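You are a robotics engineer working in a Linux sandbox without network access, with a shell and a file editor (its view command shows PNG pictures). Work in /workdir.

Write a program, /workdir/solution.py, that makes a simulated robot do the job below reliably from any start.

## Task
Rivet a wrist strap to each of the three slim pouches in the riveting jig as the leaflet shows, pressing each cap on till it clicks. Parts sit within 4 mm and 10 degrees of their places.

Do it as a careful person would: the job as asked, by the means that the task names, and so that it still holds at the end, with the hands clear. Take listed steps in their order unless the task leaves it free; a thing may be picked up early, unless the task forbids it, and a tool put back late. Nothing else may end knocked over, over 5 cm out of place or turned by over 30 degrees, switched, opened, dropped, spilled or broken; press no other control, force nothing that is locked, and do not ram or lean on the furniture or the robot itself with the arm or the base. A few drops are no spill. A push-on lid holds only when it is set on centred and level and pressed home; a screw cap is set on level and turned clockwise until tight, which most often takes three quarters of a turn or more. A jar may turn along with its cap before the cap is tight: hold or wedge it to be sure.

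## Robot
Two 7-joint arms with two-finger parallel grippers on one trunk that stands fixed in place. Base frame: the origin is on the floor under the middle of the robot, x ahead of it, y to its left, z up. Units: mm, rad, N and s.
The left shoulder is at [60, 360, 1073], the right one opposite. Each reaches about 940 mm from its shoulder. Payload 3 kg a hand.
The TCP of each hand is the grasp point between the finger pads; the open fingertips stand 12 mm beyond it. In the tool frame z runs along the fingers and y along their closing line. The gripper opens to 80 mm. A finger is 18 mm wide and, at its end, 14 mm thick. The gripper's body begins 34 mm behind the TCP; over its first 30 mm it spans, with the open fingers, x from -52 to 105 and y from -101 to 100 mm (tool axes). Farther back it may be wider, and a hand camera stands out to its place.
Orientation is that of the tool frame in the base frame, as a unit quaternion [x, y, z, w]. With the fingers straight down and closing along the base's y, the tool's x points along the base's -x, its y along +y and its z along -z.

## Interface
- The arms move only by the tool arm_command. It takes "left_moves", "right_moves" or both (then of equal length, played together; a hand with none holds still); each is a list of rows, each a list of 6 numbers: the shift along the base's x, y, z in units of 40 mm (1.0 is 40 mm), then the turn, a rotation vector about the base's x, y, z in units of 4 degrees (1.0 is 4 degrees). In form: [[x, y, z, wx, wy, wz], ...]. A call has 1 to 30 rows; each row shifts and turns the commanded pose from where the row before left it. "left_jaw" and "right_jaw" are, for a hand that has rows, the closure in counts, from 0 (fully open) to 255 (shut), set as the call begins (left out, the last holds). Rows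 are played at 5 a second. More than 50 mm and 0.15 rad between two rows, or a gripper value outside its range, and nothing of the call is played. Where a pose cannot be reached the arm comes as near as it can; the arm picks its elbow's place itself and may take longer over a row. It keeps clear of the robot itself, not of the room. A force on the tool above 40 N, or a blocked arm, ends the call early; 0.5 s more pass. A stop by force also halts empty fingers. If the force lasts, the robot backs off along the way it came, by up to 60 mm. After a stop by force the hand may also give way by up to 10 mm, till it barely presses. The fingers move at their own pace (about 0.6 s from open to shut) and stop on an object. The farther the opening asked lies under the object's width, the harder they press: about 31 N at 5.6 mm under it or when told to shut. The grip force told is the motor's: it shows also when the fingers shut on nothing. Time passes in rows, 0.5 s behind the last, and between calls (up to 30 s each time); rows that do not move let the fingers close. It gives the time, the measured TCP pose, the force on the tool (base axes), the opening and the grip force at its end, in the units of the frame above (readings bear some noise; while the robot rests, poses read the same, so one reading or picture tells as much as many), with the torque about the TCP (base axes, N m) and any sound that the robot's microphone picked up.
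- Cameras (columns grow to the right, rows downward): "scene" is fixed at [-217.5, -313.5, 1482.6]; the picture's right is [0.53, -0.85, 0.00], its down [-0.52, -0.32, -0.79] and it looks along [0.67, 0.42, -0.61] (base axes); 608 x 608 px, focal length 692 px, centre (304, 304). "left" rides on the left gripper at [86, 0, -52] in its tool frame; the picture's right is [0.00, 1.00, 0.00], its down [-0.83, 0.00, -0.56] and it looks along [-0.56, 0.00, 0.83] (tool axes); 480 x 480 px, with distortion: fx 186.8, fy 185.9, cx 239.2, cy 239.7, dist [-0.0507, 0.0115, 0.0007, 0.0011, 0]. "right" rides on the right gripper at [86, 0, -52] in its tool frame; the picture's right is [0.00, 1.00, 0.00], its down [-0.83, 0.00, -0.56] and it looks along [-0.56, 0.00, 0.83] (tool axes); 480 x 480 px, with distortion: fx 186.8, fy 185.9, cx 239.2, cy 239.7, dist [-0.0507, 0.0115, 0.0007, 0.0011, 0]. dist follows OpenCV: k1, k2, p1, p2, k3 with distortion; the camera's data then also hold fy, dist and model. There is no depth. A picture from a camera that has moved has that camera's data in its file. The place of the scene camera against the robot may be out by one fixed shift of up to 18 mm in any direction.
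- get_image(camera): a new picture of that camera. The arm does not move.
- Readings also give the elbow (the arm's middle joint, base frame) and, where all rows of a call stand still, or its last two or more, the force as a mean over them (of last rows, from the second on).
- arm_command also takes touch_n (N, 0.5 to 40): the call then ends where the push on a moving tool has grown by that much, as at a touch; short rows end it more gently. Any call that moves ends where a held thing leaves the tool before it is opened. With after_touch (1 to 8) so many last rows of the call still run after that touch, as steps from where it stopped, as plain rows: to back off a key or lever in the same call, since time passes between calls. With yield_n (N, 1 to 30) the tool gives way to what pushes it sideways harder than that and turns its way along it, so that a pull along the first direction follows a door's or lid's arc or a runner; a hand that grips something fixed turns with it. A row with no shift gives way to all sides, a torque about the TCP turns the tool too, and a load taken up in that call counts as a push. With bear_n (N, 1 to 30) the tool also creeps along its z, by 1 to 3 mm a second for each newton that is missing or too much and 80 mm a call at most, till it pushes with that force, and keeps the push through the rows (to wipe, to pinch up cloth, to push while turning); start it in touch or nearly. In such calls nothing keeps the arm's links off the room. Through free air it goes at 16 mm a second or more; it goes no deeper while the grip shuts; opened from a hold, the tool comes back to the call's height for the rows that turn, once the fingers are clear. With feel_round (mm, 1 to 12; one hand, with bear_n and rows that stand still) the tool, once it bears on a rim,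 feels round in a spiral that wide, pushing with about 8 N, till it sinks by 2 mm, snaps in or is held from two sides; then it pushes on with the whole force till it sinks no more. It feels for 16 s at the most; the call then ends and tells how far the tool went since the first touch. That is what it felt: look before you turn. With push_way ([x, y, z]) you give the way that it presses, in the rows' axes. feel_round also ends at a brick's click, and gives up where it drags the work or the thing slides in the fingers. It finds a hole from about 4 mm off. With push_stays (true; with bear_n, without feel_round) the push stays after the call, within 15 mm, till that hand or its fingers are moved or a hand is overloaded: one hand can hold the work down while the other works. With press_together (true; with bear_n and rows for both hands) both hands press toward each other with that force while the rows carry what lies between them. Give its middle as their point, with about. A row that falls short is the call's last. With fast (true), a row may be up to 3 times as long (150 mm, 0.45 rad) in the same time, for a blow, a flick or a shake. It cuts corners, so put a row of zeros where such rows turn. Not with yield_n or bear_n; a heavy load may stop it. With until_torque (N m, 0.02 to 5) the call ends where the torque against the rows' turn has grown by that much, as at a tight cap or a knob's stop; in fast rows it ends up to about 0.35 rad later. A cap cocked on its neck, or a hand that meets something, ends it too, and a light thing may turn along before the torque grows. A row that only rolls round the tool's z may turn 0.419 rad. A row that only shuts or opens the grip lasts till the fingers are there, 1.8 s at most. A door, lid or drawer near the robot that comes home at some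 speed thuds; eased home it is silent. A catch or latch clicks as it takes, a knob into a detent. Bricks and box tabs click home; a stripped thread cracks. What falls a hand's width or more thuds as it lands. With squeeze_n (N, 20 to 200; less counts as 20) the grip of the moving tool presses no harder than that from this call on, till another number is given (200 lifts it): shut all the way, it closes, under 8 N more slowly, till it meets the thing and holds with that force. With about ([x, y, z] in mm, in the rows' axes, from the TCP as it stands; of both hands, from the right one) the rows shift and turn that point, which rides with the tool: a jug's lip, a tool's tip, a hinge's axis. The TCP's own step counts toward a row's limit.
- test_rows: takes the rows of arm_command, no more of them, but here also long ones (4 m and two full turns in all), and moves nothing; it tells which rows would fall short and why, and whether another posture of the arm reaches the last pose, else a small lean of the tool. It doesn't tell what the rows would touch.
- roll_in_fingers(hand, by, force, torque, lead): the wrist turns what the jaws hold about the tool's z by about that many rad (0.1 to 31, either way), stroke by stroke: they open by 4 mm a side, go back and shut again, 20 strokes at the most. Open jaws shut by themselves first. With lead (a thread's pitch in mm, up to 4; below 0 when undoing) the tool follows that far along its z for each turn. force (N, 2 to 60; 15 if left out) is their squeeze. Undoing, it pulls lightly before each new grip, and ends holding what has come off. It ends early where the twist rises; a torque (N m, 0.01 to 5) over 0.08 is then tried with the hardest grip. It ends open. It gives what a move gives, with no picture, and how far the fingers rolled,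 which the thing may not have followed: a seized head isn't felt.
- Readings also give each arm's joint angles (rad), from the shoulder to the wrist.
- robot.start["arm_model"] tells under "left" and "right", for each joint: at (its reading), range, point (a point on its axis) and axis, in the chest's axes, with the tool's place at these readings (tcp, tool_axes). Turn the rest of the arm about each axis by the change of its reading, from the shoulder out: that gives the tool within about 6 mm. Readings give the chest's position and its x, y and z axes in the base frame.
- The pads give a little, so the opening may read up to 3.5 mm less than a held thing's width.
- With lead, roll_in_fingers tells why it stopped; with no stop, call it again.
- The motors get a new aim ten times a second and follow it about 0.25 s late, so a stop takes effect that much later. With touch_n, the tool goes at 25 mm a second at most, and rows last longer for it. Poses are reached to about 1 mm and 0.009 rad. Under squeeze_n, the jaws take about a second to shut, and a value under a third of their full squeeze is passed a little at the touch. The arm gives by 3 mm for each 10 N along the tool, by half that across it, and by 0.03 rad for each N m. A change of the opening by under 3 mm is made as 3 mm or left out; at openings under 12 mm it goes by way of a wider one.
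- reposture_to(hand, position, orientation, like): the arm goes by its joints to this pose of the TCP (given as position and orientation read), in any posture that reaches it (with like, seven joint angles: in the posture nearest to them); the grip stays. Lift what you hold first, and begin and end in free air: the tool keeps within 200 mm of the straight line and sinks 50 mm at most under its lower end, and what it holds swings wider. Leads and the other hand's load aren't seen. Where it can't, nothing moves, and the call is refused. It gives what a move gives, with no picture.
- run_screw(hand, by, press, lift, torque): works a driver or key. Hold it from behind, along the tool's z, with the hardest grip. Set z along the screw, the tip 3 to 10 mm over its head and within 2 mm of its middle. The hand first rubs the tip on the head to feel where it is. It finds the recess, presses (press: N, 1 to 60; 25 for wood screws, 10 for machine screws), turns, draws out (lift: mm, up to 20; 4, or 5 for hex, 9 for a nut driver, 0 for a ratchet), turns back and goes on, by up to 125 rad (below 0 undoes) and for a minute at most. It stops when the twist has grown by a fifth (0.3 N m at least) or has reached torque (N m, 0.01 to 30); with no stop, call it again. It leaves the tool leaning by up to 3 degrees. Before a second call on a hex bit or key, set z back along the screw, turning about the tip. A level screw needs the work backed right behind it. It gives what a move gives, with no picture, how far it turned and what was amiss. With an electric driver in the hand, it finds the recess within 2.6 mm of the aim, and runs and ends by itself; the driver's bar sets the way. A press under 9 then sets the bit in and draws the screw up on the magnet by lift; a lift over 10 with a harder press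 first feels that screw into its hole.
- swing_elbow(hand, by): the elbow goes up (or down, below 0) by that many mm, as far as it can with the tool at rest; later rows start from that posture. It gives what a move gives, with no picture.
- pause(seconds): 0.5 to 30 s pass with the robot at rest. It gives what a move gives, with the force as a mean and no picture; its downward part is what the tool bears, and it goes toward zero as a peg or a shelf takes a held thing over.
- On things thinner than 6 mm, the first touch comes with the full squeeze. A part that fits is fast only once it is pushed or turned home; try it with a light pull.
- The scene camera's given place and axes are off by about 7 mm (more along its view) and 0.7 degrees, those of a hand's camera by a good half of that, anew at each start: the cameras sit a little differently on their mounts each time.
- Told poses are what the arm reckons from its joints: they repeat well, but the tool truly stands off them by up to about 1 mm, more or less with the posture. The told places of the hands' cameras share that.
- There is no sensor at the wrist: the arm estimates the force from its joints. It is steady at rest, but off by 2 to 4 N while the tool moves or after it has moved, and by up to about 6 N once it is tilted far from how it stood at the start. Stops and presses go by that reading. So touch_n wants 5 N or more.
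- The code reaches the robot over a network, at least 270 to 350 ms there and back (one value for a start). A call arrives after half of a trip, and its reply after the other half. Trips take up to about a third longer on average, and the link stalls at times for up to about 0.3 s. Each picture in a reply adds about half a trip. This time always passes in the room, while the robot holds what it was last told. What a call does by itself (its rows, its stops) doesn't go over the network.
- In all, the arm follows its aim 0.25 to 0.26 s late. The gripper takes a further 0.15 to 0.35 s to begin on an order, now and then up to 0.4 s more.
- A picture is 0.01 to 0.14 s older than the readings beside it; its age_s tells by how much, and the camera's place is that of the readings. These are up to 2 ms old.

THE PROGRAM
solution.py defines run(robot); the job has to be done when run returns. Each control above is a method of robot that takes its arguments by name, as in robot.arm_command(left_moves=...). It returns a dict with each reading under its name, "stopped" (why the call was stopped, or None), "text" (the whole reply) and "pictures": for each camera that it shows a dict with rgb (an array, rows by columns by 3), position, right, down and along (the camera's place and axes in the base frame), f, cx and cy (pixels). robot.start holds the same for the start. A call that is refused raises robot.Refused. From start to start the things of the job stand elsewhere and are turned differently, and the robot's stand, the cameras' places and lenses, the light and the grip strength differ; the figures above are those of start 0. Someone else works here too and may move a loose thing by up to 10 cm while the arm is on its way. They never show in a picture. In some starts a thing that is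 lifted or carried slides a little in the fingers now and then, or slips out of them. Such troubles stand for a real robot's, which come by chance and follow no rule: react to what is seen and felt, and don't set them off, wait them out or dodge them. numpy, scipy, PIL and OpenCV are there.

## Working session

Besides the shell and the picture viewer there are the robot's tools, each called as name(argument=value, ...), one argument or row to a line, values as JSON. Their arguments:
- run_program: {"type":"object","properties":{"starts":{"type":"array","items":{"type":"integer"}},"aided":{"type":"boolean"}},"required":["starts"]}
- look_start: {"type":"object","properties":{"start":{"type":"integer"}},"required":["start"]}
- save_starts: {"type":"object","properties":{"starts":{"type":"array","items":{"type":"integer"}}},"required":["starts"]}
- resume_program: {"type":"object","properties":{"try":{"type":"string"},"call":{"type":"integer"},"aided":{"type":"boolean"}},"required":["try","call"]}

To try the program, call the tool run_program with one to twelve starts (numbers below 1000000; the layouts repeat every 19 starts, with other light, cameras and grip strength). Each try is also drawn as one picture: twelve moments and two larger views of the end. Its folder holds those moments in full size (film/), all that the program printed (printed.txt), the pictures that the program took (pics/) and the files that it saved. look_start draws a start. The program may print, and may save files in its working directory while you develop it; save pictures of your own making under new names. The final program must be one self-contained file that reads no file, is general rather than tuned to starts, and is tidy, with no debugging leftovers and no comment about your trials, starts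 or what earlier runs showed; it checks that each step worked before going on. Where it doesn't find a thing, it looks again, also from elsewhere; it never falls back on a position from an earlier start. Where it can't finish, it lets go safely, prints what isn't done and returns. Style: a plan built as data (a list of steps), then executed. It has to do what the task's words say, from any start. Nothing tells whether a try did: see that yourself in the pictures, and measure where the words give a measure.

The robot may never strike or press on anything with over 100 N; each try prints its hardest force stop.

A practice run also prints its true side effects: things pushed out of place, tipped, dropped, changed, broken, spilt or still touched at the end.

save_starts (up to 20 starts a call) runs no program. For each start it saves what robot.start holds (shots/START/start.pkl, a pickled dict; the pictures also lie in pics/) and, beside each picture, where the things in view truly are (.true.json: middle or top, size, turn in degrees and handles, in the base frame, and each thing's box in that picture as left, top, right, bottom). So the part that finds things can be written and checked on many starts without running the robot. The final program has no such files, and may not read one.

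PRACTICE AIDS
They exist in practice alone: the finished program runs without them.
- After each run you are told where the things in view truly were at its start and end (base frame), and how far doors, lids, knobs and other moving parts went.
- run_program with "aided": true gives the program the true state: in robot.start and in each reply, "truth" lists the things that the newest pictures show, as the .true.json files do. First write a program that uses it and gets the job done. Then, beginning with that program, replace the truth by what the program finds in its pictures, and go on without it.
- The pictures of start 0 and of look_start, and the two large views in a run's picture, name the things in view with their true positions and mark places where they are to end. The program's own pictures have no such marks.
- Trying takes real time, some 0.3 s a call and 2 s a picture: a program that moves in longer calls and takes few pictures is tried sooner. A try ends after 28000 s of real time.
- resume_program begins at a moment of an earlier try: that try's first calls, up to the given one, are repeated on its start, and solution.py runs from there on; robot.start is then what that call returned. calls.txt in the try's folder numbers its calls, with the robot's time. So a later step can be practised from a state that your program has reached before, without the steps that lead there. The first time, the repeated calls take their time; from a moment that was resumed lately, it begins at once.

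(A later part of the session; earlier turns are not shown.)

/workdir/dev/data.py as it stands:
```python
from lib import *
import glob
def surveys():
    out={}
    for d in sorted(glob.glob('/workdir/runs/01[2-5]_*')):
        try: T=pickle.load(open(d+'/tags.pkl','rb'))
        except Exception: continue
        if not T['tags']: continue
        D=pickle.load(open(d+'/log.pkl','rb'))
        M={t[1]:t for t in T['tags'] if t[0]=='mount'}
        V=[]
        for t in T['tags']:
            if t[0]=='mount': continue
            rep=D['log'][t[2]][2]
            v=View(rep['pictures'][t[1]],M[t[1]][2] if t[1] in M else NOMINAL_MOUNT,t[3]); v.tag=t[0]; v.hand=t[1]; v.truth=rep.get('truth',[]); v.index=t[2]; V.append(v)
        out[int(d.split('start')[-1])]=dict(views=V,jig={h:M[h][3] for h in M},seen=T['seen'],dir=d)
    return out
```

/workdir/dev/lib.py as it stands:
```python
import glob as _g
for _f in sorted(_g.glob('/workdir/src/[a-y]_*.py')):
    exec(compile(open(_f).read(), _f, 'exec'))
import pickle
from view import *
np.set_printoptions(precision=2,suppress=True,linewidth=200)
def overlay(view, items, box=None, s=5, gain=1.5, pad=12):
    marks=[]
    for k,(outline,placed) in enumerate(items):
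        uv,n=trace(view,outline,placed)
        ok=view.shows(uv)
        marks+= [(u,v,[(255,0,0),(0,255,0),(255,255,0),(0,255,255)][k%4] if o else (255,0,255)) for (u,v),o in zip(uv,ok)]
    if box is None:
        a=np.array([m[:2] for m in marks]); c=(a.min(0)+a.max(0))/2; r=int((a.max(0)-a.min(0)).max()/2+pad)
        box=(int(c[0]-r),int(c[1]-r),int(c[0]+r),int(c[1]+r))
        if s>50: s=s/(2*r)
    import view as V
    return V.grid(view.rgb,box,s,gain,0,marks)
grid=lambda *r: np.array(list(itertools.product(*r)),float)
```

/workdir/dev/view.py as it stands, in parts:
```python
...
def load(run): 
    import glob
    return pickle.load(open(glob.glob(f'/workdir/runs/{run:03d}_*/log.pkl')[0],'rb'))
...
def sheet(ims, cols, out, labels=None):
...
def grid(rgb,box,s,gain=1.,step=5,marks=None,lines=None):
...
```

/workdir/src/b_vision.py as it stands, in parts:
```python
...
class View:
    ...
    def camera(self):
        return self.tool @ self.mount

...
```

run_program(
  starts=[5,11,12,13,14,15,16,17,18,21,4],
  aided=true,
)

```text
start 5: the program ran to its end; ended at 50 s after 33 calls; force stops 1, the hardest at 40 N; side effects: none; picture: runs/014_start5/film.png
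truly, at the start (base frame, mm): rivet post middle [565.0, -326.0, 747.0], turned -68.0 degrees; slim pouch middle [482.0, 323.0, 751.0], turned 180.0 degrees; short strap tab middle [415.0, -150.0, 763.0], turned 177.0 degrees; rivet post middle [519.0, -103.0, 744.0], turned -49.0 degrees; slim pouch middle [593.0, 452.0, 751.0], turned -174.0 degrees; short strap tab middle [413.0, -200.0, 763.0], turned 177.0 degrees; rivet post middle [306.0, -24.0, 747.0], turned -64.0 degrees; slim pouch middle [559.0, 586.0, 751.0], turned -74.0 degrees; short strap tab middle [410.0, -250.0, 763.0], turned 177.0 degrees; rivet cap middle [533.0, -155.0, 763.0], turned -93.0 degrees; rivet cap middle [531.0, -205.0, 763.0], turned -93.0 degrees; rivet cap middle [529.0, -255.0, 763.0], turned -93.0 degrees; strap leaflet middle [634.0, 115.0, 888.0], turned -90.0 degrees; riveting jig middle [465.0, 115.0, 754.0], turned -90.0 degrees; rivet board middle [469.0, -202.0, 751.0], turned -93.0 degrees; short wrist strap middle [321.0, -246.0, 751.0]
truly, at the end (base frame, mm): rivet post middle [565.0, -326.0, 747.0], turned -68.0 degrees; slim pouch middle [482.0, 323.0, 751.0], turned 180.0 degrees; short strap tab middle [415.0, -150.0, 763.0], turned 177.0 degrees; rivet post middle [519.0, -103.0, 744.0], turned -49.0 degrees; slim pouch middle [593.0, 452.0, 751.0], turned -174.0 degrees; short strap tab middle [413.0, -200.0, 763.0], turned 177.0 degrees; rivet post middle [306.0, -24.0, 747.0], turned -64.0 degrees; slim pouch middle [559.0, 586.0, 751.0], turned -74.0 degrees; short strap tab middle [410.0, -250.0, 763.0], turned 177.0 degrees; rivet cap middle [533.0, -155.0, 763.0], turned -93.0 degrees; rivet cap middle [531.0, -205.0, 763.0], turned -93.0 degrees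; rivet cap middle [529.0, -255.0, 763.0], turned -93.0 degrees; rivet board middle [469.0, -202.0, 751.0], turned -93.0 degrees; short wrist strap middle [321.0, -246.0, 751.0]; short wrist strap middle [323.0, -196.0, 751.0]; short wrist strap middle [326.0, -146.0, 751.0]
Traceback (most recent call last):
  File "solution.py", line 802, in dev_run
    body(rec)
    ~~~~^^^^^
  File "solution.py", line 869, in body
    travel(R, pose, jig); snap(R, 'post')
    ~~~~~~^^^^^^^^^^^^^^
  File "solution.py", line 636, in travel
    hand.go(*([b for a, b in zip(way, way[1:]) if np.linalg.norm(b - a) > 0.01] or [goal]), **options)
    ~~~~~~~^^^^^^^^^^^^^^^^^^^^^^^^^^^^^^^^^^^^^^^^^^^^^^^^^^^^^^^^^^^^^^^^^^^^^^^^^^^^^^^^^^^^^^^^^^^
  File "solution.py", line 532, in go
    raise Trouble(f'the {self.name} arm did not arrive ({stopped or "out of reach"})')
<run_path>.Trouble: the right arm did not arrive (stopped in row 9 (right hand): the force on the tool passed its limit at 40 N (the readings are from after the stop); the commanded pose is now the measured one)

start 11: the program ran to its end; ended at 87 s after 49 calls; force stops 0; side effects: none; picture: runs/014_start11/film.png
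truly, at the start (base frame, mm): rivet post middle [453.0, -121.0, 756.0], turned 152.0 degrees; slim pouch middle [481.0, 342.0, 751.0], turned -167.0 degrees; short strap tab middle [362.0, -158.0, 763.0], turned -174.0 degrees; rivet post middle [530.0, -150.0, 744.0], turned 115.0 degrees; slim pouch middle [641.0, 444.0, 751.0], turned -174.0 degrees; short strap tab middle [367.0, -208.0, 763.0], turned -174.0 degrees; rivet post middle [582.0, -78.0, 747.0], turned -61.0 degrees; slim pouch middle [577.0, 576.0, 751.0], turned 52.0 degrees; short strap tab middle [372.0, -257.0, 763.0], turned -174.0 degrees; rivet cap middle [480.0, -146.0, 763.0], turned -84.0 degrees; rivet cap middle [485.0, -196.0, 763.0], turned -84.0 degrees; rivet cap middle [490.0, -246.0, 763.0], turned -84.0 degrees; strap leaflet middle [684.0, 115.0, 888.0], turned -90.0 degrees; riveting jig middle [515.0, 115.0, 754.0], turned -90.0 degrees; rivet board middle [423.0, -202.0, 751.0], turned -84.0 degrees; short wrist strap middle [285.0, -266.0, 744.0]
truly, at the end (base frame, mm): rivet post middle [453.0, -121.0, 756.0], turned 152.0 degrees; slim pouch middle [481.0, 342.0, 751.0], turned -167.0 degrees; short strap tab middle [362.0, -158.0, 763.0], turned -174.0 degrees; rivet post middle [530.0, -150.0, 744.0], turned 115.0 degrees; slim pouch middle [641.0, 444.0, 751.0], turned -174.0 degrees; short strap tab middle [367.0, -208.0, 763.0], turned -174.0 degrees; rivet post middle [582.0, -78.0, 747.0], turned -61.0 degrees; slim pouch middle [577.0, 576.0, 751.0], turned 52.0 degrees; short strap tab middle [372.0, -257.0, 763.0], turned -174.0 degrees; rivet cap middle [480.0, -146.0, 763.0], turned -84.0 degrees; rivet cap middle [485.0, -196.0, 763.0], turned -84.0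 degrees; rivet cap middle [490.0, -246.0, 763.0], turned -84.0 degrees; short wrist strap middle [285.0, -266.0, 744.0]; short wrist strap middle [280.0, -216.0, 744.0]; rivet board middle [423.0, -202.0, 751.0], turned -84.0 degrees

start 12: the program ran to its end; ended at 79 s after 49 calls; force stops 0; side effects: none; picture: runs/014_start12/film.png
truly, at the start (base frame, mm): rivet post middle [557.0, -193.0, 747.0], turned 4.0 degrees; slim pouch middle [528.0, 446.0, 751.0], turned -176.0 degrees; short strap tab middle [404.0, -29.0, 763.0], turned -163.0 degrees; rivet post middle [410.0, -229.0, 747.0], turned 139.0 degrees; slim pouch middle [533.0, 548.0, 751.0], turned -164.0 degrees; short strap tab middle [419.0, -77.0, 763.0], turned -163.0 degrees; rivet post middle [460.0, 6.0, 756.0], turned 159.0 degrees; slim pouch middle [593.0, 691.0, 751.0], turned -139.0 degrees; short strap tab middle [434.0, -124.0, 763.0], turned -163.0 degrees; rivet cap middle [518.0, 6.0, 763.0], turned -73.0 degrees; rivet cap middle [532.0, -42.0, 763.0], turned -73.0 degrees; rivet cap middle [547.0, -90.0, 763.0], turned -73.0 degrees; strap leaflet middle [685.0, 215.0, 888.0], turned -90.0 degrees; riveting jig middle [515.0, 215.0, 754.0], turned -90.0 degrees; short wrist strap middle [348.0, -151.0, 751.0]; rivet board middle [473.0, -60.0, 751.0], turned -73.0 degrees
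truly, at the end (base frame, mm): rivet post middle [557.0, -193.0, 747.0], turned 4.0 degrees; slim pouch middle [528.0, 446.0, 751.0], turned -176.0 degrees; short strap tab middle [404.0, -29.0, 763.0], turned -163.0 degrees; rivet post middle [410.0, -229.0, 747.0], turned 139.0 degrees; slim pouch middle [533.0, 548.0, 751.0], turned -164.0 degrees; short strap tab middle [419.0, -77.0, 763.0], turned -163.0 degrees; rivet post middle [460.0, 6.0, 756.0], turned 159.0 degrees; slim pouch middle [593.0, 691.0, 751.0], turned -139.0 degrees; short strap tab middle [434.0, -124.0, 763.0], turned -163.0 degrees; rivet cap middle [518.0, 6.0, 763.0], turned -73.0 degrees; rivet cap middle [532.0, -42.0, 763.0], turned -73.0 degrees; rivet cap middle [547.0, -90.0, 763.0], turned -73.0 degrees

start 13: the program ran to its end; ended at 78 s after 49 calls; force stops 0; side effects: none; picture: runs/014_start13/film.png
truly, at the start (base frame, mm): rivet post middle [387.0, -340.0, 747.0], turned -50.0 degrees; slim pouch middle [481.0, 300.0, 751.0], turned -170.0 degrees; short strap tab middle [484.0, -190.0, 763.0], turned -180.0 degrees; rivet post middle [622.0, -383.0, 747.0], turned 11.0 degrees; slim pouch middle [496.0, 404.0, 751.0], turned 171.0 degrees; short strap tab middle [484.0, -240.0, 763.0], turned -180.0 degrees; rivet post middle [346.0, 45.0, 747.0], turned 59.0 degrees; slim pouch middle [628.0, 534.0, 751.0], turned -10.0 degrees; short strap tab middle [484.0, -290.0, 763.0], turned -180.0 degrees; rivet cap middle [602.0, -190.0, 763.0], turned -90.0 degrees; rivet cap middle [602.0, -240.0, 763.0], turned -90.0 degrees; rivet cap middle [602.0, -290.0, 763.0], turned -90.0 degrees; strap leaflet middle [685.0, 65.0, 888.0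], turned -90.0 degrees; short wrist strap middle [394.0, -290.0, 751.0]; riveting jig middle [515.0, 65.0, 754.0], turned -90.0 degrees; short wrist strap middle [394.0, -240.0, 751.0]
truly, at the end (base frame, mm): rivet post middle [387.0, -340.0, 747.0], turned -50.0 degrees; slim pouch middle [481.0, 300.0, 751.0], turned -170.0 degrees; short strap tab middle [484.0, -190.0, 763.0], turned -180.0 degrees; slim pouch middle [496.0, 404.0, 751.0], turned 171.0 degrees; short strap tab middle [484.0, -240.0, 763.0], turned -180.0 degrees; slim pouch middle [628.0, 534.0, 751.0], turned -10.0 degrees; short strap tab middle [484.0, -290.0, 763.0], turned -180.0 degrees; rivet cap middle [602.0, -190.0, 763.0], turned -90.0 degrees; rivet cap middle [602.0, -240.0, 763.0], turned -90.0 degrees; rivet cap middle [602.0, -290.0, 763.0], turned -90.0 degrees; short wrist strap middle [394.0, -290.0, 751.0]; short wrist strap middle [394.0, -240.0, 751.0]

start 14: the program ran to its end; ended at 73 s after 47 calls; force stops 0; side effects: none; picture: runs/014_start14/film.png
truly, at the start (base frame, mm): rivet post middle [646.0, -184.0, 747.0], turned -153.0 degrees; slim pouch middle [410.0, 338.0, 751.0], turned -170.0 degrees; short strap tab middle [389.0, -173.0, 763.0], turned 180.0 degrees; rivet post middle [478.0, -254.0, 756.0], turned 6.0 degrees; slim pouch middle [563.0, 436.0, 751.0], turned -4.0 degrees; short strap tab middle [389.0, -223.0, 763.0], turned 180.0 degrees; rivet post middle [611.0, -226.0, 747.0], turned 158.0 degrees; slim pouch middle [385.0, 611.0, 751.0], turned 18.0 degrees; short strap tab middle [389.0, -273.0, 763.0], turned 180.0 degrees; rivet cap middle [508.0, -174.0, 763.0], turned -90.0 degrees; rivet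 cap middle [507.0, -224.0, 763.0], turned -90.0 degrees; rivet cap middle [507.0, -274.0, 763.0], turned -90.0 degrees; strap leaflet middle [634.0, 115.0, 888.0], turned -90.0 degrees; riveting jig middle [465.0, 115.0, 754.0], turned -90.0 degrees; rivet board middle [445.0, -224.0, 751.0], turned -90.0 degrees; short wrist strap middle [300.0, -173.0, 751.0]
truly, at the end (base frame, mm): rivet post middle [646.0, -184.0, 747.0], turned -153.0 degrees; slim pouch middle [410.0, 338.0, 751.0], turned -170.0 degrees; short strap tab middle [389.0, -173.0, 763.0], turned 180.0 degrees; rivet post middle [478.0, -254.0, 756.0], turned 6.0 degrees; slim pouch middle [563.0, 436.0, 751.0], turned -4.0 degrees; short strap tab middle [389.0, -223.0, 763.0], turned 180.0 degrees; rivet post middle [611.0, -226.0, 747.0], turned 158.0 degrees; slim pouch middle [385.0, 611.0, 751.0], turned 18.0 degrees; short strap tab middle [389.0, -273.0, 763.0], turned 180.0 degrees; rivet cap middle [508.0, -174.0, 763.0], turned -90.0 degrees; rivet cap middle [507.0, -224.0, 763.0], turned -90.0 degrees; rivet cap middle [507.0, -274.0, 763.0], turned -90.0 degrees; short wrist strap middle [299.0, -273.0, 751.0]; short wrist strap middle [300.0, -223.0, 751.0]; rivet board middle [445.0, -224.0, 751.0], turned -90.0 degrees

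start 15: the program ran to its end; ended at 80 s after 49 calls; force stops 0; side effects: none; picture: runs/014_start15/film.png
truly, at the start (base frame, mm): rivet post middle [415.0, -9.0, 749.0], turned 69.0 degrees; slim pouch middle [352.0, 403.0, 751.0], turned 10.0 degrees; short strap tab middle [370.0, -44.0, 763.0], turned 168.0 degrees; rivet post middle [556.0, -151.0, 747.0], turned -87.0 degrees; slim pouch middle [571.0, 466.0, 751.0], turned -10.0 degrees; short strap tab middle [359.0, -93.0, 763.0], turned 168.0 degrees; rivet post middle [605.0, -122.0, 747.0], turned -2.0 degrees; slim pouch middle [537.0, 564.0, 751.0], turned -177.0 degrees; short strap tab middle [348.0, -142.0, 763.0], turned 168.0 degrees; rivet cap middle [485.0, -69.0, 763.0], turned -102.0 degrees; rivet cap middle [475.0, -118.0, 763.0], turned -102.0 degrees; rivet cap middle [464.0, -167.0, 763.0], turned -102.0 degrees; strap leaflet middle [634.0, 165.0, 888.0], turned -90.0 degrees; riveting jig middle [465.0, 165.0, 754.0], turned -90.0 degrees; rivet board middle [414.0, -105.0, 751.0], turned -102.0 degrees; short wrist strap middle [261.0, -123.0, 750.0]
truly, at the end (base frame, mm): rivet post middle [415.0, -9.0, 749.0], turned 69.0 degrees; slim pouch middle [352.0, 403.0, 751.0], turned 10.0 degrees; rivet post middle [556.0, -151.0, 747.0], turned -87.0 degrees; slim pouch middle [571.0, 466.0, 751.0], turned -10.0 degrees; rivet post middle [605.0, -122.0, 747.0], turned -2.0 degrees; slim pouch middle [537.0, 564.0, 751.0], turned -177.0 degrees; short strap tab middle [348.0, -142.0, 763.0], turned 168.0 degrees; rivet cap middle [485.0, -69.0, 763.0], turned -102.0 degrees; rivet cap middle [475.0, -118.0, 763.0], turned -102.0 degrees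; rivet cap middle [464.0, -167.0, 763.0], turned -102.0 degrees

start 16: the program ran to its end; ended at 77 s after 49 calls; force stops 0; side effects: none; picture: runs/014_start16/film.png
truly, at the start (base frame, mm): rivet post middle [554.0, -28.0, 747.0], turned 43.0 degrees; slim pouch middle [402.0, 446.0, 751.0], turned -180.0 degrees; short strap tab middle [345.0, -10.0, 763.0], turned -173.0 degrees; rivet post middle [626.0, -167.0, 747.0], turned 106.0 degrees; slim pouch middle [491.0, 532.0, 751.0], turned 168.0 degrees; short strap tab middle [351.0, -60.0, 763.0], turned -173.0 degrees; rivet post middle [555.0, -170.0, 747.0], turned 74.0 degrees; slim pouch middle [532.0, 678.0, 751.0], turned 19.0 degrees; short strap tab middle [357.0, -110.0, 763.0], turned -173.0 degrees; rivet cap middle [463.0, 4.0, 763.0], turned -83.0 degrees; rivet cap middle [469.0, -45.0, 763.0], turned -83.0 degrees; rivet cap middle [475.0, -95.0, 763.0], turned -83.0 degrees; strap leaflet middle [635.0, 215.0, 888.0], turned -90.0 degrees; riveting jig middle [465.0, 215.0, 754.0], turned -90.0 degrees; rivet board middle [407.0, -53.0, 751.0], turned -83.0 degrees; short wrist strap middle [269.0, -120.0, 750.0]
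truly, at the end (base frame, mm): rivet post middle [554.0, -28.0, 747.0], turned 43.0 degrees; slim pouch middle [402.0, 446.0, 751.0], turned -180.0 degrees; short strap tab middle [345.0, -10.0, 763.0], turned -173.0 degrees; rivet post middle [626.0, -167.0, 747.0], turned 106.0 degrees; slim pouch middle [491.0, 532.0, 751.0], turned 168.0 degrees; short strap tab middle [351.0, -60.0, 763.0], turned -173.0 degrees; rivet post middle [555.0, -170.0, 747.0], turned 74.0 degrees; slim pouch middle [532.0, 678.0, 751.0], turned 19.0 degrees; short strap tab middle [357.0, -110.0, 763.0], turned -173.0 degrees; rivet cap middle [463.0, 4.0, 763.0], turned -83.0 degrees; rivet cap middle [469.0, -45.0, 763.0], turned -83.0 degrees; rivet cap middle [475.0, -95.0, 763.0], turned -83.0 degrees; riveting jig middle [465.0, 215.0, 754.0], turned -90.0 degrees

start 17: the program ran to its end; ended at 72 s after 49 calls; force stops 0; side effects: none; picture: runs/014_start17/film.png
truly, at the start (base frame, mm): rivet post middle [565.0, -39.0, 744.0], turned 52.0 degrees; slim pouch middle [474.0, 385.0, 751.0], turned -14.0 degrees; short strap tab middle [484.0, -90.0, 763.0], turned 180.0 degrees; rivet post middle [545.0, -18.0, 747.0], turned -124.0 degrees; slim pouch middle [499.0, 487.0, 751.0], turned -179.0 degrees; short strap tab middle [484.0, -140.0, 763.0], turned 180.0 degrees; rivet post middle [557.0, -272.0, 747.0], turned -51.0 degrees; slim pouch middle [571.0, 620.0, 751.0], turned 174.0 degrees; short strap tab middle [484.0, -190.0, 763.0], turned 180.0 degrees; rivet cap middle [602.0, -90.0, 763.0], turned -90.0 degrees; rivet cap middle [602.0, -140.0, 763.0], turned -90.0 degrees; rivet cap middle [602.0, -190.0, 763.0], turned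 -90.0 degrees; strap leaflet middle [685.0, 165.0, 888.0], turned -90.0 degrees; rivet board middle [540.0, -140.0, 751.0], turned -90.0 degrees; short wrist strap middle [394.0, -190.0, 751.0]; riveting jig middle [515.0, 165.0, 754.0], turned -90.0 degrees
truly, at the end (base frame, mm): rivet post middle [565.0, -39.0, 744.0], turned 52.0 degrees; slim pouch middle [474.0, 385.0, 751.0], turned -14.0 degrees; short strap tab middle [484.0, -90.0, 763.0], turned 180.0 degrees; rivet post middle [545.0, -18.0, 747.0], turned -124.0 degrees; slim pouch middle [499.0, 487.0, 751.0], turned -179.0 degrees; short strap tab middle [484.0, -140.0, 763.0], turned 180.0 degrees; rivet post middle [557.0, -272.0, 747.0], turned -51.0 degrees; slim pouch middle [571.0, 620.0, 751.0], turned 174.0 degrees; short strap tab middle [484.0, -190.0, 763.0], turned 180.0 degrees; rivet cap middle [602.0, -90.0, 763.0], turned -90.0 degrees; rivet cap middle [602.0, -140.0, 763.0], turned -90.0 degrees; rivet cap middle [602.0, -190.0, 763.0], turned -90.0 degrees

start 18: the program ran to its end; ended at 78 s after 49 calls; force stops 0; side effects: none; picture: runs/014_start18/film.png
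truly, at the start (base frame, mm): rivet post middle [732.0, -26.0, 747.0], turned -34.0 degrees; slim pouch middle [495.0, 490.0, 751.0], turned 174.0 degrees; short strap tab middle [480.0, -5.0, 763.0], turned 175.0 degrees; rivet post middle [623.0, -91.0, 756.0], turned 2.0 degrees; slim pouch middle [462.0, 601.0, 751.0], turned 171.0 degrees; short strap tab middle [476.0, -55.0, 763.0], turned 175.0 degrees; rivet post middle [601.0, 81.0, 747.0], turned -34.0 degrees; slim pouch middle [590.0, 768.0, 751.0], turned 69.0 degrees; short strap tab middle [472.0, -105.0, 763.0], turned 175.0 degrees; rivet cap middle [598.0, -15.0, 763.0], turned -95.0 degrees; rivet cap middle [594.0, -65.0, 763.0], turned -95.0 degrees; rivet cap middle [590.0, -114.0, 763.0], turned -95.0 degrees; strap leaflet middle [735.0, 265.0, 888.0], turned -90.0 degrees; riveting jig middle [565.0, 265.0, 754.0], turned -90.0 degrees; rivet board middle [533.0, -59.0, 751.0], turned -95.0 degrees; short wrist strap middle [383.0, -97.0, 751.0]
truly, at the end (base frame, mm): slim pouch middle [495.0, 490.0, 751.0], turned 174.0 degrees; rivet post middle [623.0, -91.0, 756.0], turned 2.0 degrees; slim pouch middle [462.0, 601.0, 751.0], turned 171.0 degrees; short strap tab middle [476.0, -55.0, 763.0], turned 175.0 degrees; slim pouch middle [590.0, 768.0, 751.0], turned 69.0 degrees; short strap tab middle [472.0, -105.0, 763.0], turned 175.0 degrees; rivet cap middle [598.0, -15.0, 763.0], turned -95.0 degrees; rivet cap middle [594.0, -65.0, 763.0], turned -95.0 degrees; rivet cap middle [590.0, -114.0, 763.0], turned -95.0 degrees

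start 21: the program ran to its end; ended at 76 s after 49 calls; force stops 0; side effects: none; picture: runs/014_start21/film.png
truly, at the start (base frame, mm): rivet post middle [442.0, -161.0, 744.0], turned -148.0 degrees; slim pouch middle [590.0, 348.0, 751.0], turned -162.0 degrees; short strap tab middle [353.0, -239.0, 763.0], turned -165.0 degrees; rivet post middle [594.0, -278.0, 747.0], turned 172.0 degrees; slim pouch middle [368.0, 344.0, 751.0], turned -6.0 degrees; short strap tab middle [366.0, -287.0, 763.0], turned -165.0 degrees; rivet post middle [326.0, -212.0, 756.0], turned -74.0 degrees; slim pouch middle [431.0, 510.0, 751.0], turned 172.0 degrees; short strap tab middle [380.0, -335.0, 763.0], turned -165.0 degrees; rivet cap middle [467.0, -207.0, 763.0], turned -75.0 degrees; rivet cap middle [481.0, -256.0, 763.0], turned -75.0 degrees; rivet cap middle [494.0, -304.0, 763.0], turned -75.0 degrees; strap leaflet middle [635.0, 65.0, 888.0], turned -90.0 degrees; rivet board middle [421.0, -272.0, 751.0], turned -75.0 degrees; short wrist strap middle [293.0, -359.0, 751.0]; short wrist strap middle [280.0, -311.0, 751.0]
truly, at the end (base frame, mm): rivet post middle [442.0, -161.0, 744.0], turned -148.0 degrees; slim pouch middle [590.0, 348.0, 751.0], turned -162.0 degrees; short strap tab middle [353.0, -239.0, 763.0], turned -165.0 degrees; rivet post middle [594.0, -278.0, 747.0], turned 172.0 degrees; slim pouch middle [368.0, 344.0, 751.0], turned -6.0 degrees; short strap tab middle [366.0, -287.0, 763.0], turned -165.0 degrees; rivet post middle [326.0, -212.0, 756.0], turned -74.0 degrees; slim pouch middle [431.0, 510.0, 751.0], turned 172.0 degrees; short strap tab middle [380.0, -335.0, 763.0], turned -165.0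 degrees; rivet cap middle [467.0, -207.0, 763.0], turned -75.0 degrees; rivet cap middle [481.0, -256.0, 763.0], turned -75.0 degrees; rivet cap middle [494.0, -304.0, 763.0], turned -75.0 degrees; short wrist strap middle [293.0, -359.0, 751.0]; short wrist strap middle [280.0, -311.0, 751.0]; rivet board middle [421.0, -272.0, 751.0], turned -75.0 degrees; short wrist strap middle [267.0, -263.0, 750.0]

start 4: the program ran to its end; ended at 79 s after 49 calls; force stops 0; side effects: none; picture: runs/014_start4/film.png
truly, at the start (base frame, mm): rivet post middle [381.0, -365.0, 747.0], turned 15.0 degrees; slim pouch middle [427.0, 288.0, 751.0], turned 172.0 degrees; short strap tab middle [375.0, -200.0, 763.0], turned -175.0 degrees; rivet post middle [443.0, -122.0, 747.0], turned -104.0 degrees; slim pouch middle [589.0, 402.0, 751.0], turned 171.0 degrees; short strap tab middle [379.0, -250.0, 763.0], turned -175.0 degrees; rivet post middle [543.0, -179.0, 744.0], turned 109.0 degrees; slim pouch middle [354.0, 504.0, 751.0], turned 176.0 degrees; short strap tab middle [384.0, -300.0, 763.0], turned -175.0 degrees; rivet cap middle [493.0, -189.0, 763.0], turned -85.0 degrees; rivet cap middle [497.0, -239.0, 763.0], turned -85.0 degrees; rivet cap middle [502.0, -289.0, 763.0], turned -85.0 degrees; strap leaflet middle [635.0, 65.0, 888.0], turned -90.0 degrees; riveting jig middle [465.0, 65.0, 754.0], turned -90.0 degrees; short wrist strap middle [295.0, -308.0, 751.0]; rivet board middle [435.0, -245.0, 751.0], turned -85.0 degrees
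truly, at the end (base frame, mm): rivet post middle [381.0, -365.0, 747.0], turned 15.0 degrees; slim pouch middle [427.0, 288.0, 751.0], turned 172.0 degrees; short strap tab middle [375.0, -200.0, 763.0], turned -175.0 degrees; rivet post middle [443.0, -122.0, 747.0], turned -104.0 degrees; slim pouch middle [589.0, 402.0, 751.0], turned 171.0 degrees; short strap tab middle [379.0, -250.0, 763.0], turned -175.0 degrees; rivet post middle [543.0, -179.0, 744.0], turned 109.0 degrees; slim pouch middle [354.0, 504.0, 751.0], turned 176.0 degrees; short strap tab middle [384.0, -300.0, 763.0], turned -175.0 degrees; rivet cap middle [493.0, -189.0, 763.0], turned -85.0 degrees; rivet cap middle [497.0, -239.0, 763.0], turned -85.0 degrees; rivet cap middle [502.0, -289.0, 763.0], turned -85.0 degrees; short wrist strap middle [295.0, -308.0, 751.0]; short wrist strap middle [290.0, -258.0, 751.0]; rivet board middle [435.0, -245.0, 751.0], turned -85.0 degrees; short wrist strap middle [286.0, -208.0, 751.0]
```

```bash
cd /workdir; tail -22 runs/014_start5/notes.txt | cut -c1-330 | head -8; tail -4 runs/014_start5/calls.txt | cut -c1-900; ls runs/014_start5/film; python - <<'E'
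import pickle,numpy as np
D=pickle.load(open('/workdir/runs/014_start5/log.pkl','rb'))
for n,k,r in D['log'][-3:]:
    if n=='arm_command': print(np.round(k['right_moves'],2).tolist()); print(r['text'][:1500])
E
```

```text
cal [465.16 115.04 740.16] 0.17887750420390552 0.7211394240616845 [-0.28 -1.58  2.42] [-0.09  0.31  0.07] bias [ 0.03 -0.13  0.14]
cal [466.33 116.34 739.58] -0.1188217665692335 0.7365581260880395 [ 1.44 -1.96  3.08] [-0.15 -0.3  -0.08] bias [ 0.56  0.55 -1.18]
rivet post (565.0, -326.0, 747.0) 0 -68.0 [ 565.  -239.7  795.    90.     0. ]
rivet post (565.0, -326.0, 747.0) 0 -68.0 [ 581.32 -312.31  795.     40.      0.  ]
  #33 t=50.3 r [579.7, -308.2, 806.9] F [-1.3, -1.3, -0.4] w 79.9  stopped in row 9 (right hand): the force on the tool passed its limit at 40 N (the readings are from after the stop); the commanded pose is now the me 
Traceback (most recent call last):
  File "solution.py", line 802, in dev_run
    body(rec)
30 43.2 s get_image
31 47.0 s arm_command
32 47.3 s get_image
33 50.3 s arm_command
00_0s.png
01_5s.png
02_10s.png
03_10s.png
04_17s.png
05_25s.png
06_31s.png
07_36s.png
08_43s.png
09_43s.png
10_50s.png
11_50s.png
[[0.03, -0.2, -0.09, 0.0, 0.0, 1.87], [0.03, -0.2, -0.09, 0.0, 0.0, 1.87], [0.03, -0.2, -0.09, 0.0, 0.0, 1.88], [0.03, -0.2, -0.09, 0.0, 0.0, 1.87], [0.03, -0.2, -0.09, 0.0, 0.0, 1.88], [0.03, -0.2, -0.09, 0.0, 0.0, 1.87], [0.03, -0.2, -0.09, 0.0, 0.0, 1.88], [0.03, -0.2, -0.09, 0.0, 0.0, 1.87], [0.03, -0.2, -0.09, 0.0, 0.0, 1.88], [0.03, -0.2, -0.09, 0.0, 0.0, 1.88], [0.03, -0.2, -0.09, 0.0, 0.0, 1.87], [0.03, -0.2, -0.09, 0.0, 0.0, 1.88], [0.0, 0.0, -0.5, 0.0, 0.0, 0.0]]
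time_s: 47.0
left_position: [331.0, 559.4, 999.7]
left_orientation: [0.0, 1.0, 0.0, -0.001]
left_force: [0.5, -0.8, 0.4]
left_moment: [0.05, 0.01, -0.17]
left_gripper_width: 79.9
left_grip_force: 0.1
left_joint angles: [-0.105, -0.658, -0.555, 2.806, -0.407, 0.958, -0.319]
left_elbow: [-81.1, 389.0, 1366.1]
right_position: [565.2, -241.0, 795.2]
right_orientation: [0.707, -0.707, 0.0, 0.001]
right_force: [1.6, -0.3, -0.9]
right_moment: [-0.03, 0.14, -0.04]
right_gripper_width: 79.9
right_grip_force: 0.0
right_joint angles: [-0.052, 0.45, 0.251, 2.307, -0.281, 0.41, -1.138]
right_elbow: [270.1, -351.1, 1323.0]
right joints allow a turn about the tool's z of: [4.189, -2.967]
chest position: [0.2, 0.1, 1072.9]
chest axes: [[1.0, 0.0, 0.0], [0.0, 1.0, 0.0001], [0.0, -0.0001, 1.0]]
[[0.0, 0.0, 0.5, 0.0, 0.0, 0.0], [0.06, -0.26, 0.0, 0.0, 0.0, -1.79], [0.06, -0.26, 0.0, 0.0, 0.0, -1.79], [0.06, -0.26, 0.0, 0.0, 0.0, -1.79], [0.06, -0.26, 0.0, 0.0, 0.0, -1.79], [0.06, -0.26, 0.0, 0.0, 0.0, -1.79], [0.06, -0.26, 0.0, 0.0, 0.0, -1.79], [0.06, -0.26, 0.0, 0.0, 0.0, -1.79], [0.0, 0.0, -0.5, 0.0, 0.0, 0.0]]
time_s: 50.3
left_position: [330.9, 559.6, 999.7]
left_orientation: [0.0, 1.0, 0.0, -0.001]
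left_force: [0.3, -0.6, 0.4]
left_moment: [0.08, 0.03, -0.08]
left_gripper_width: 79.9
left_grip_force: 0.1
left_joint angles: [-0.105, -0.658, -0.555, 2.806, -0.407, 0.958, -0.319]
left_elbow: [-81.1, 389.0, 1366.1]
right_position: [579.7, -308.2, 806.9]
right_orientation: [-0.342, 0.94, -0.005, 0.004]
right_force: [-1.3, -1.3, -0.4]
right_moment: [-0.13, -0.08, -0.38]
right_gripper_width: 79.9
right_grip_force: 0.1
right_joint angles: [0.002, 0.41, 0.087, 2.314, -0.106, 0.412, -0.518]
right_elbow: [261.0, -352.1, 1329.9]
right joints allow a turn about the tool's z of: [3.316, -3.84]
chest position: [0.1, 0.3, 1072.9]
chest axes: [[1.0, 0.0, 0.0001], [0.0, 1.0, -0.0001], [-0.0001, 0.0001, 1.0]]
stops so far: 1, the hardest at 40 N
stopped in row 9 (right hand): the force on the tool passed its limit at 40 N (the readings are from after the stop); the commanded pose is now the measured one
```

View /workdir/runs/014_start5/film.png

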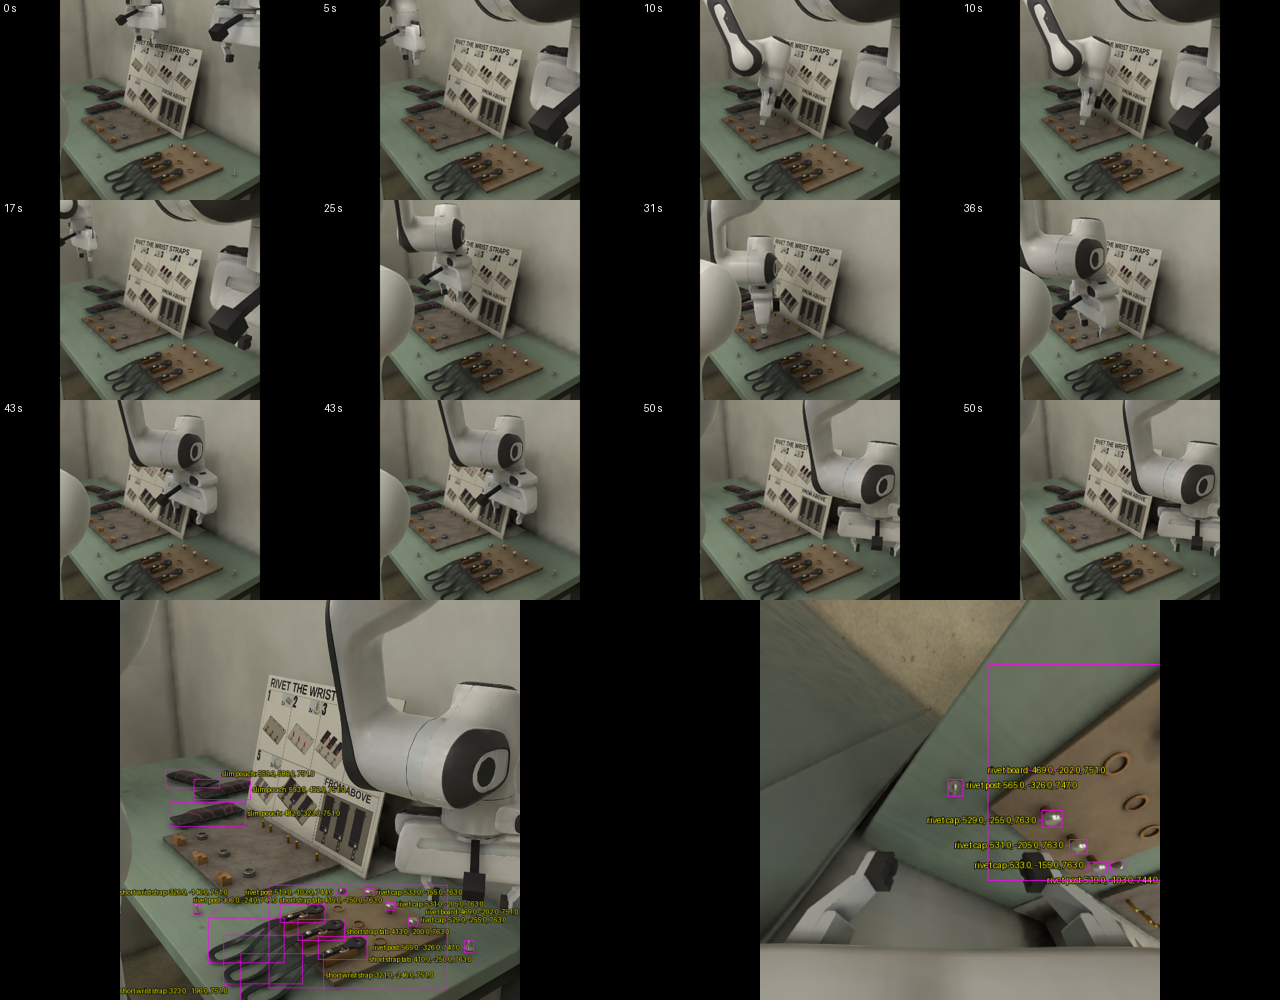

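```bash
cd /workdir/dev; cat > t12.py <<'E'
from data import *
import view as VV
S=surveys(); ims=[];lab=[]
for s in (5,13):
    d=S[s]; V=[v for v in d['views'] if v.tag=='survey'][2:]+[v for v in d['views'] if v.tag=='post'][:1]
    for v in V:
        ims.append(VV.grid(v.rgb,(0,0,480,400),1.5,1.8,20)); lab.append(f"{s} {v.index} {v.camera[:3,3]-d['jig']['right'][:3,3]}")
sheet(ims,2,'a.png',lab)
E
python t12.py
```

```text
(no output)
```

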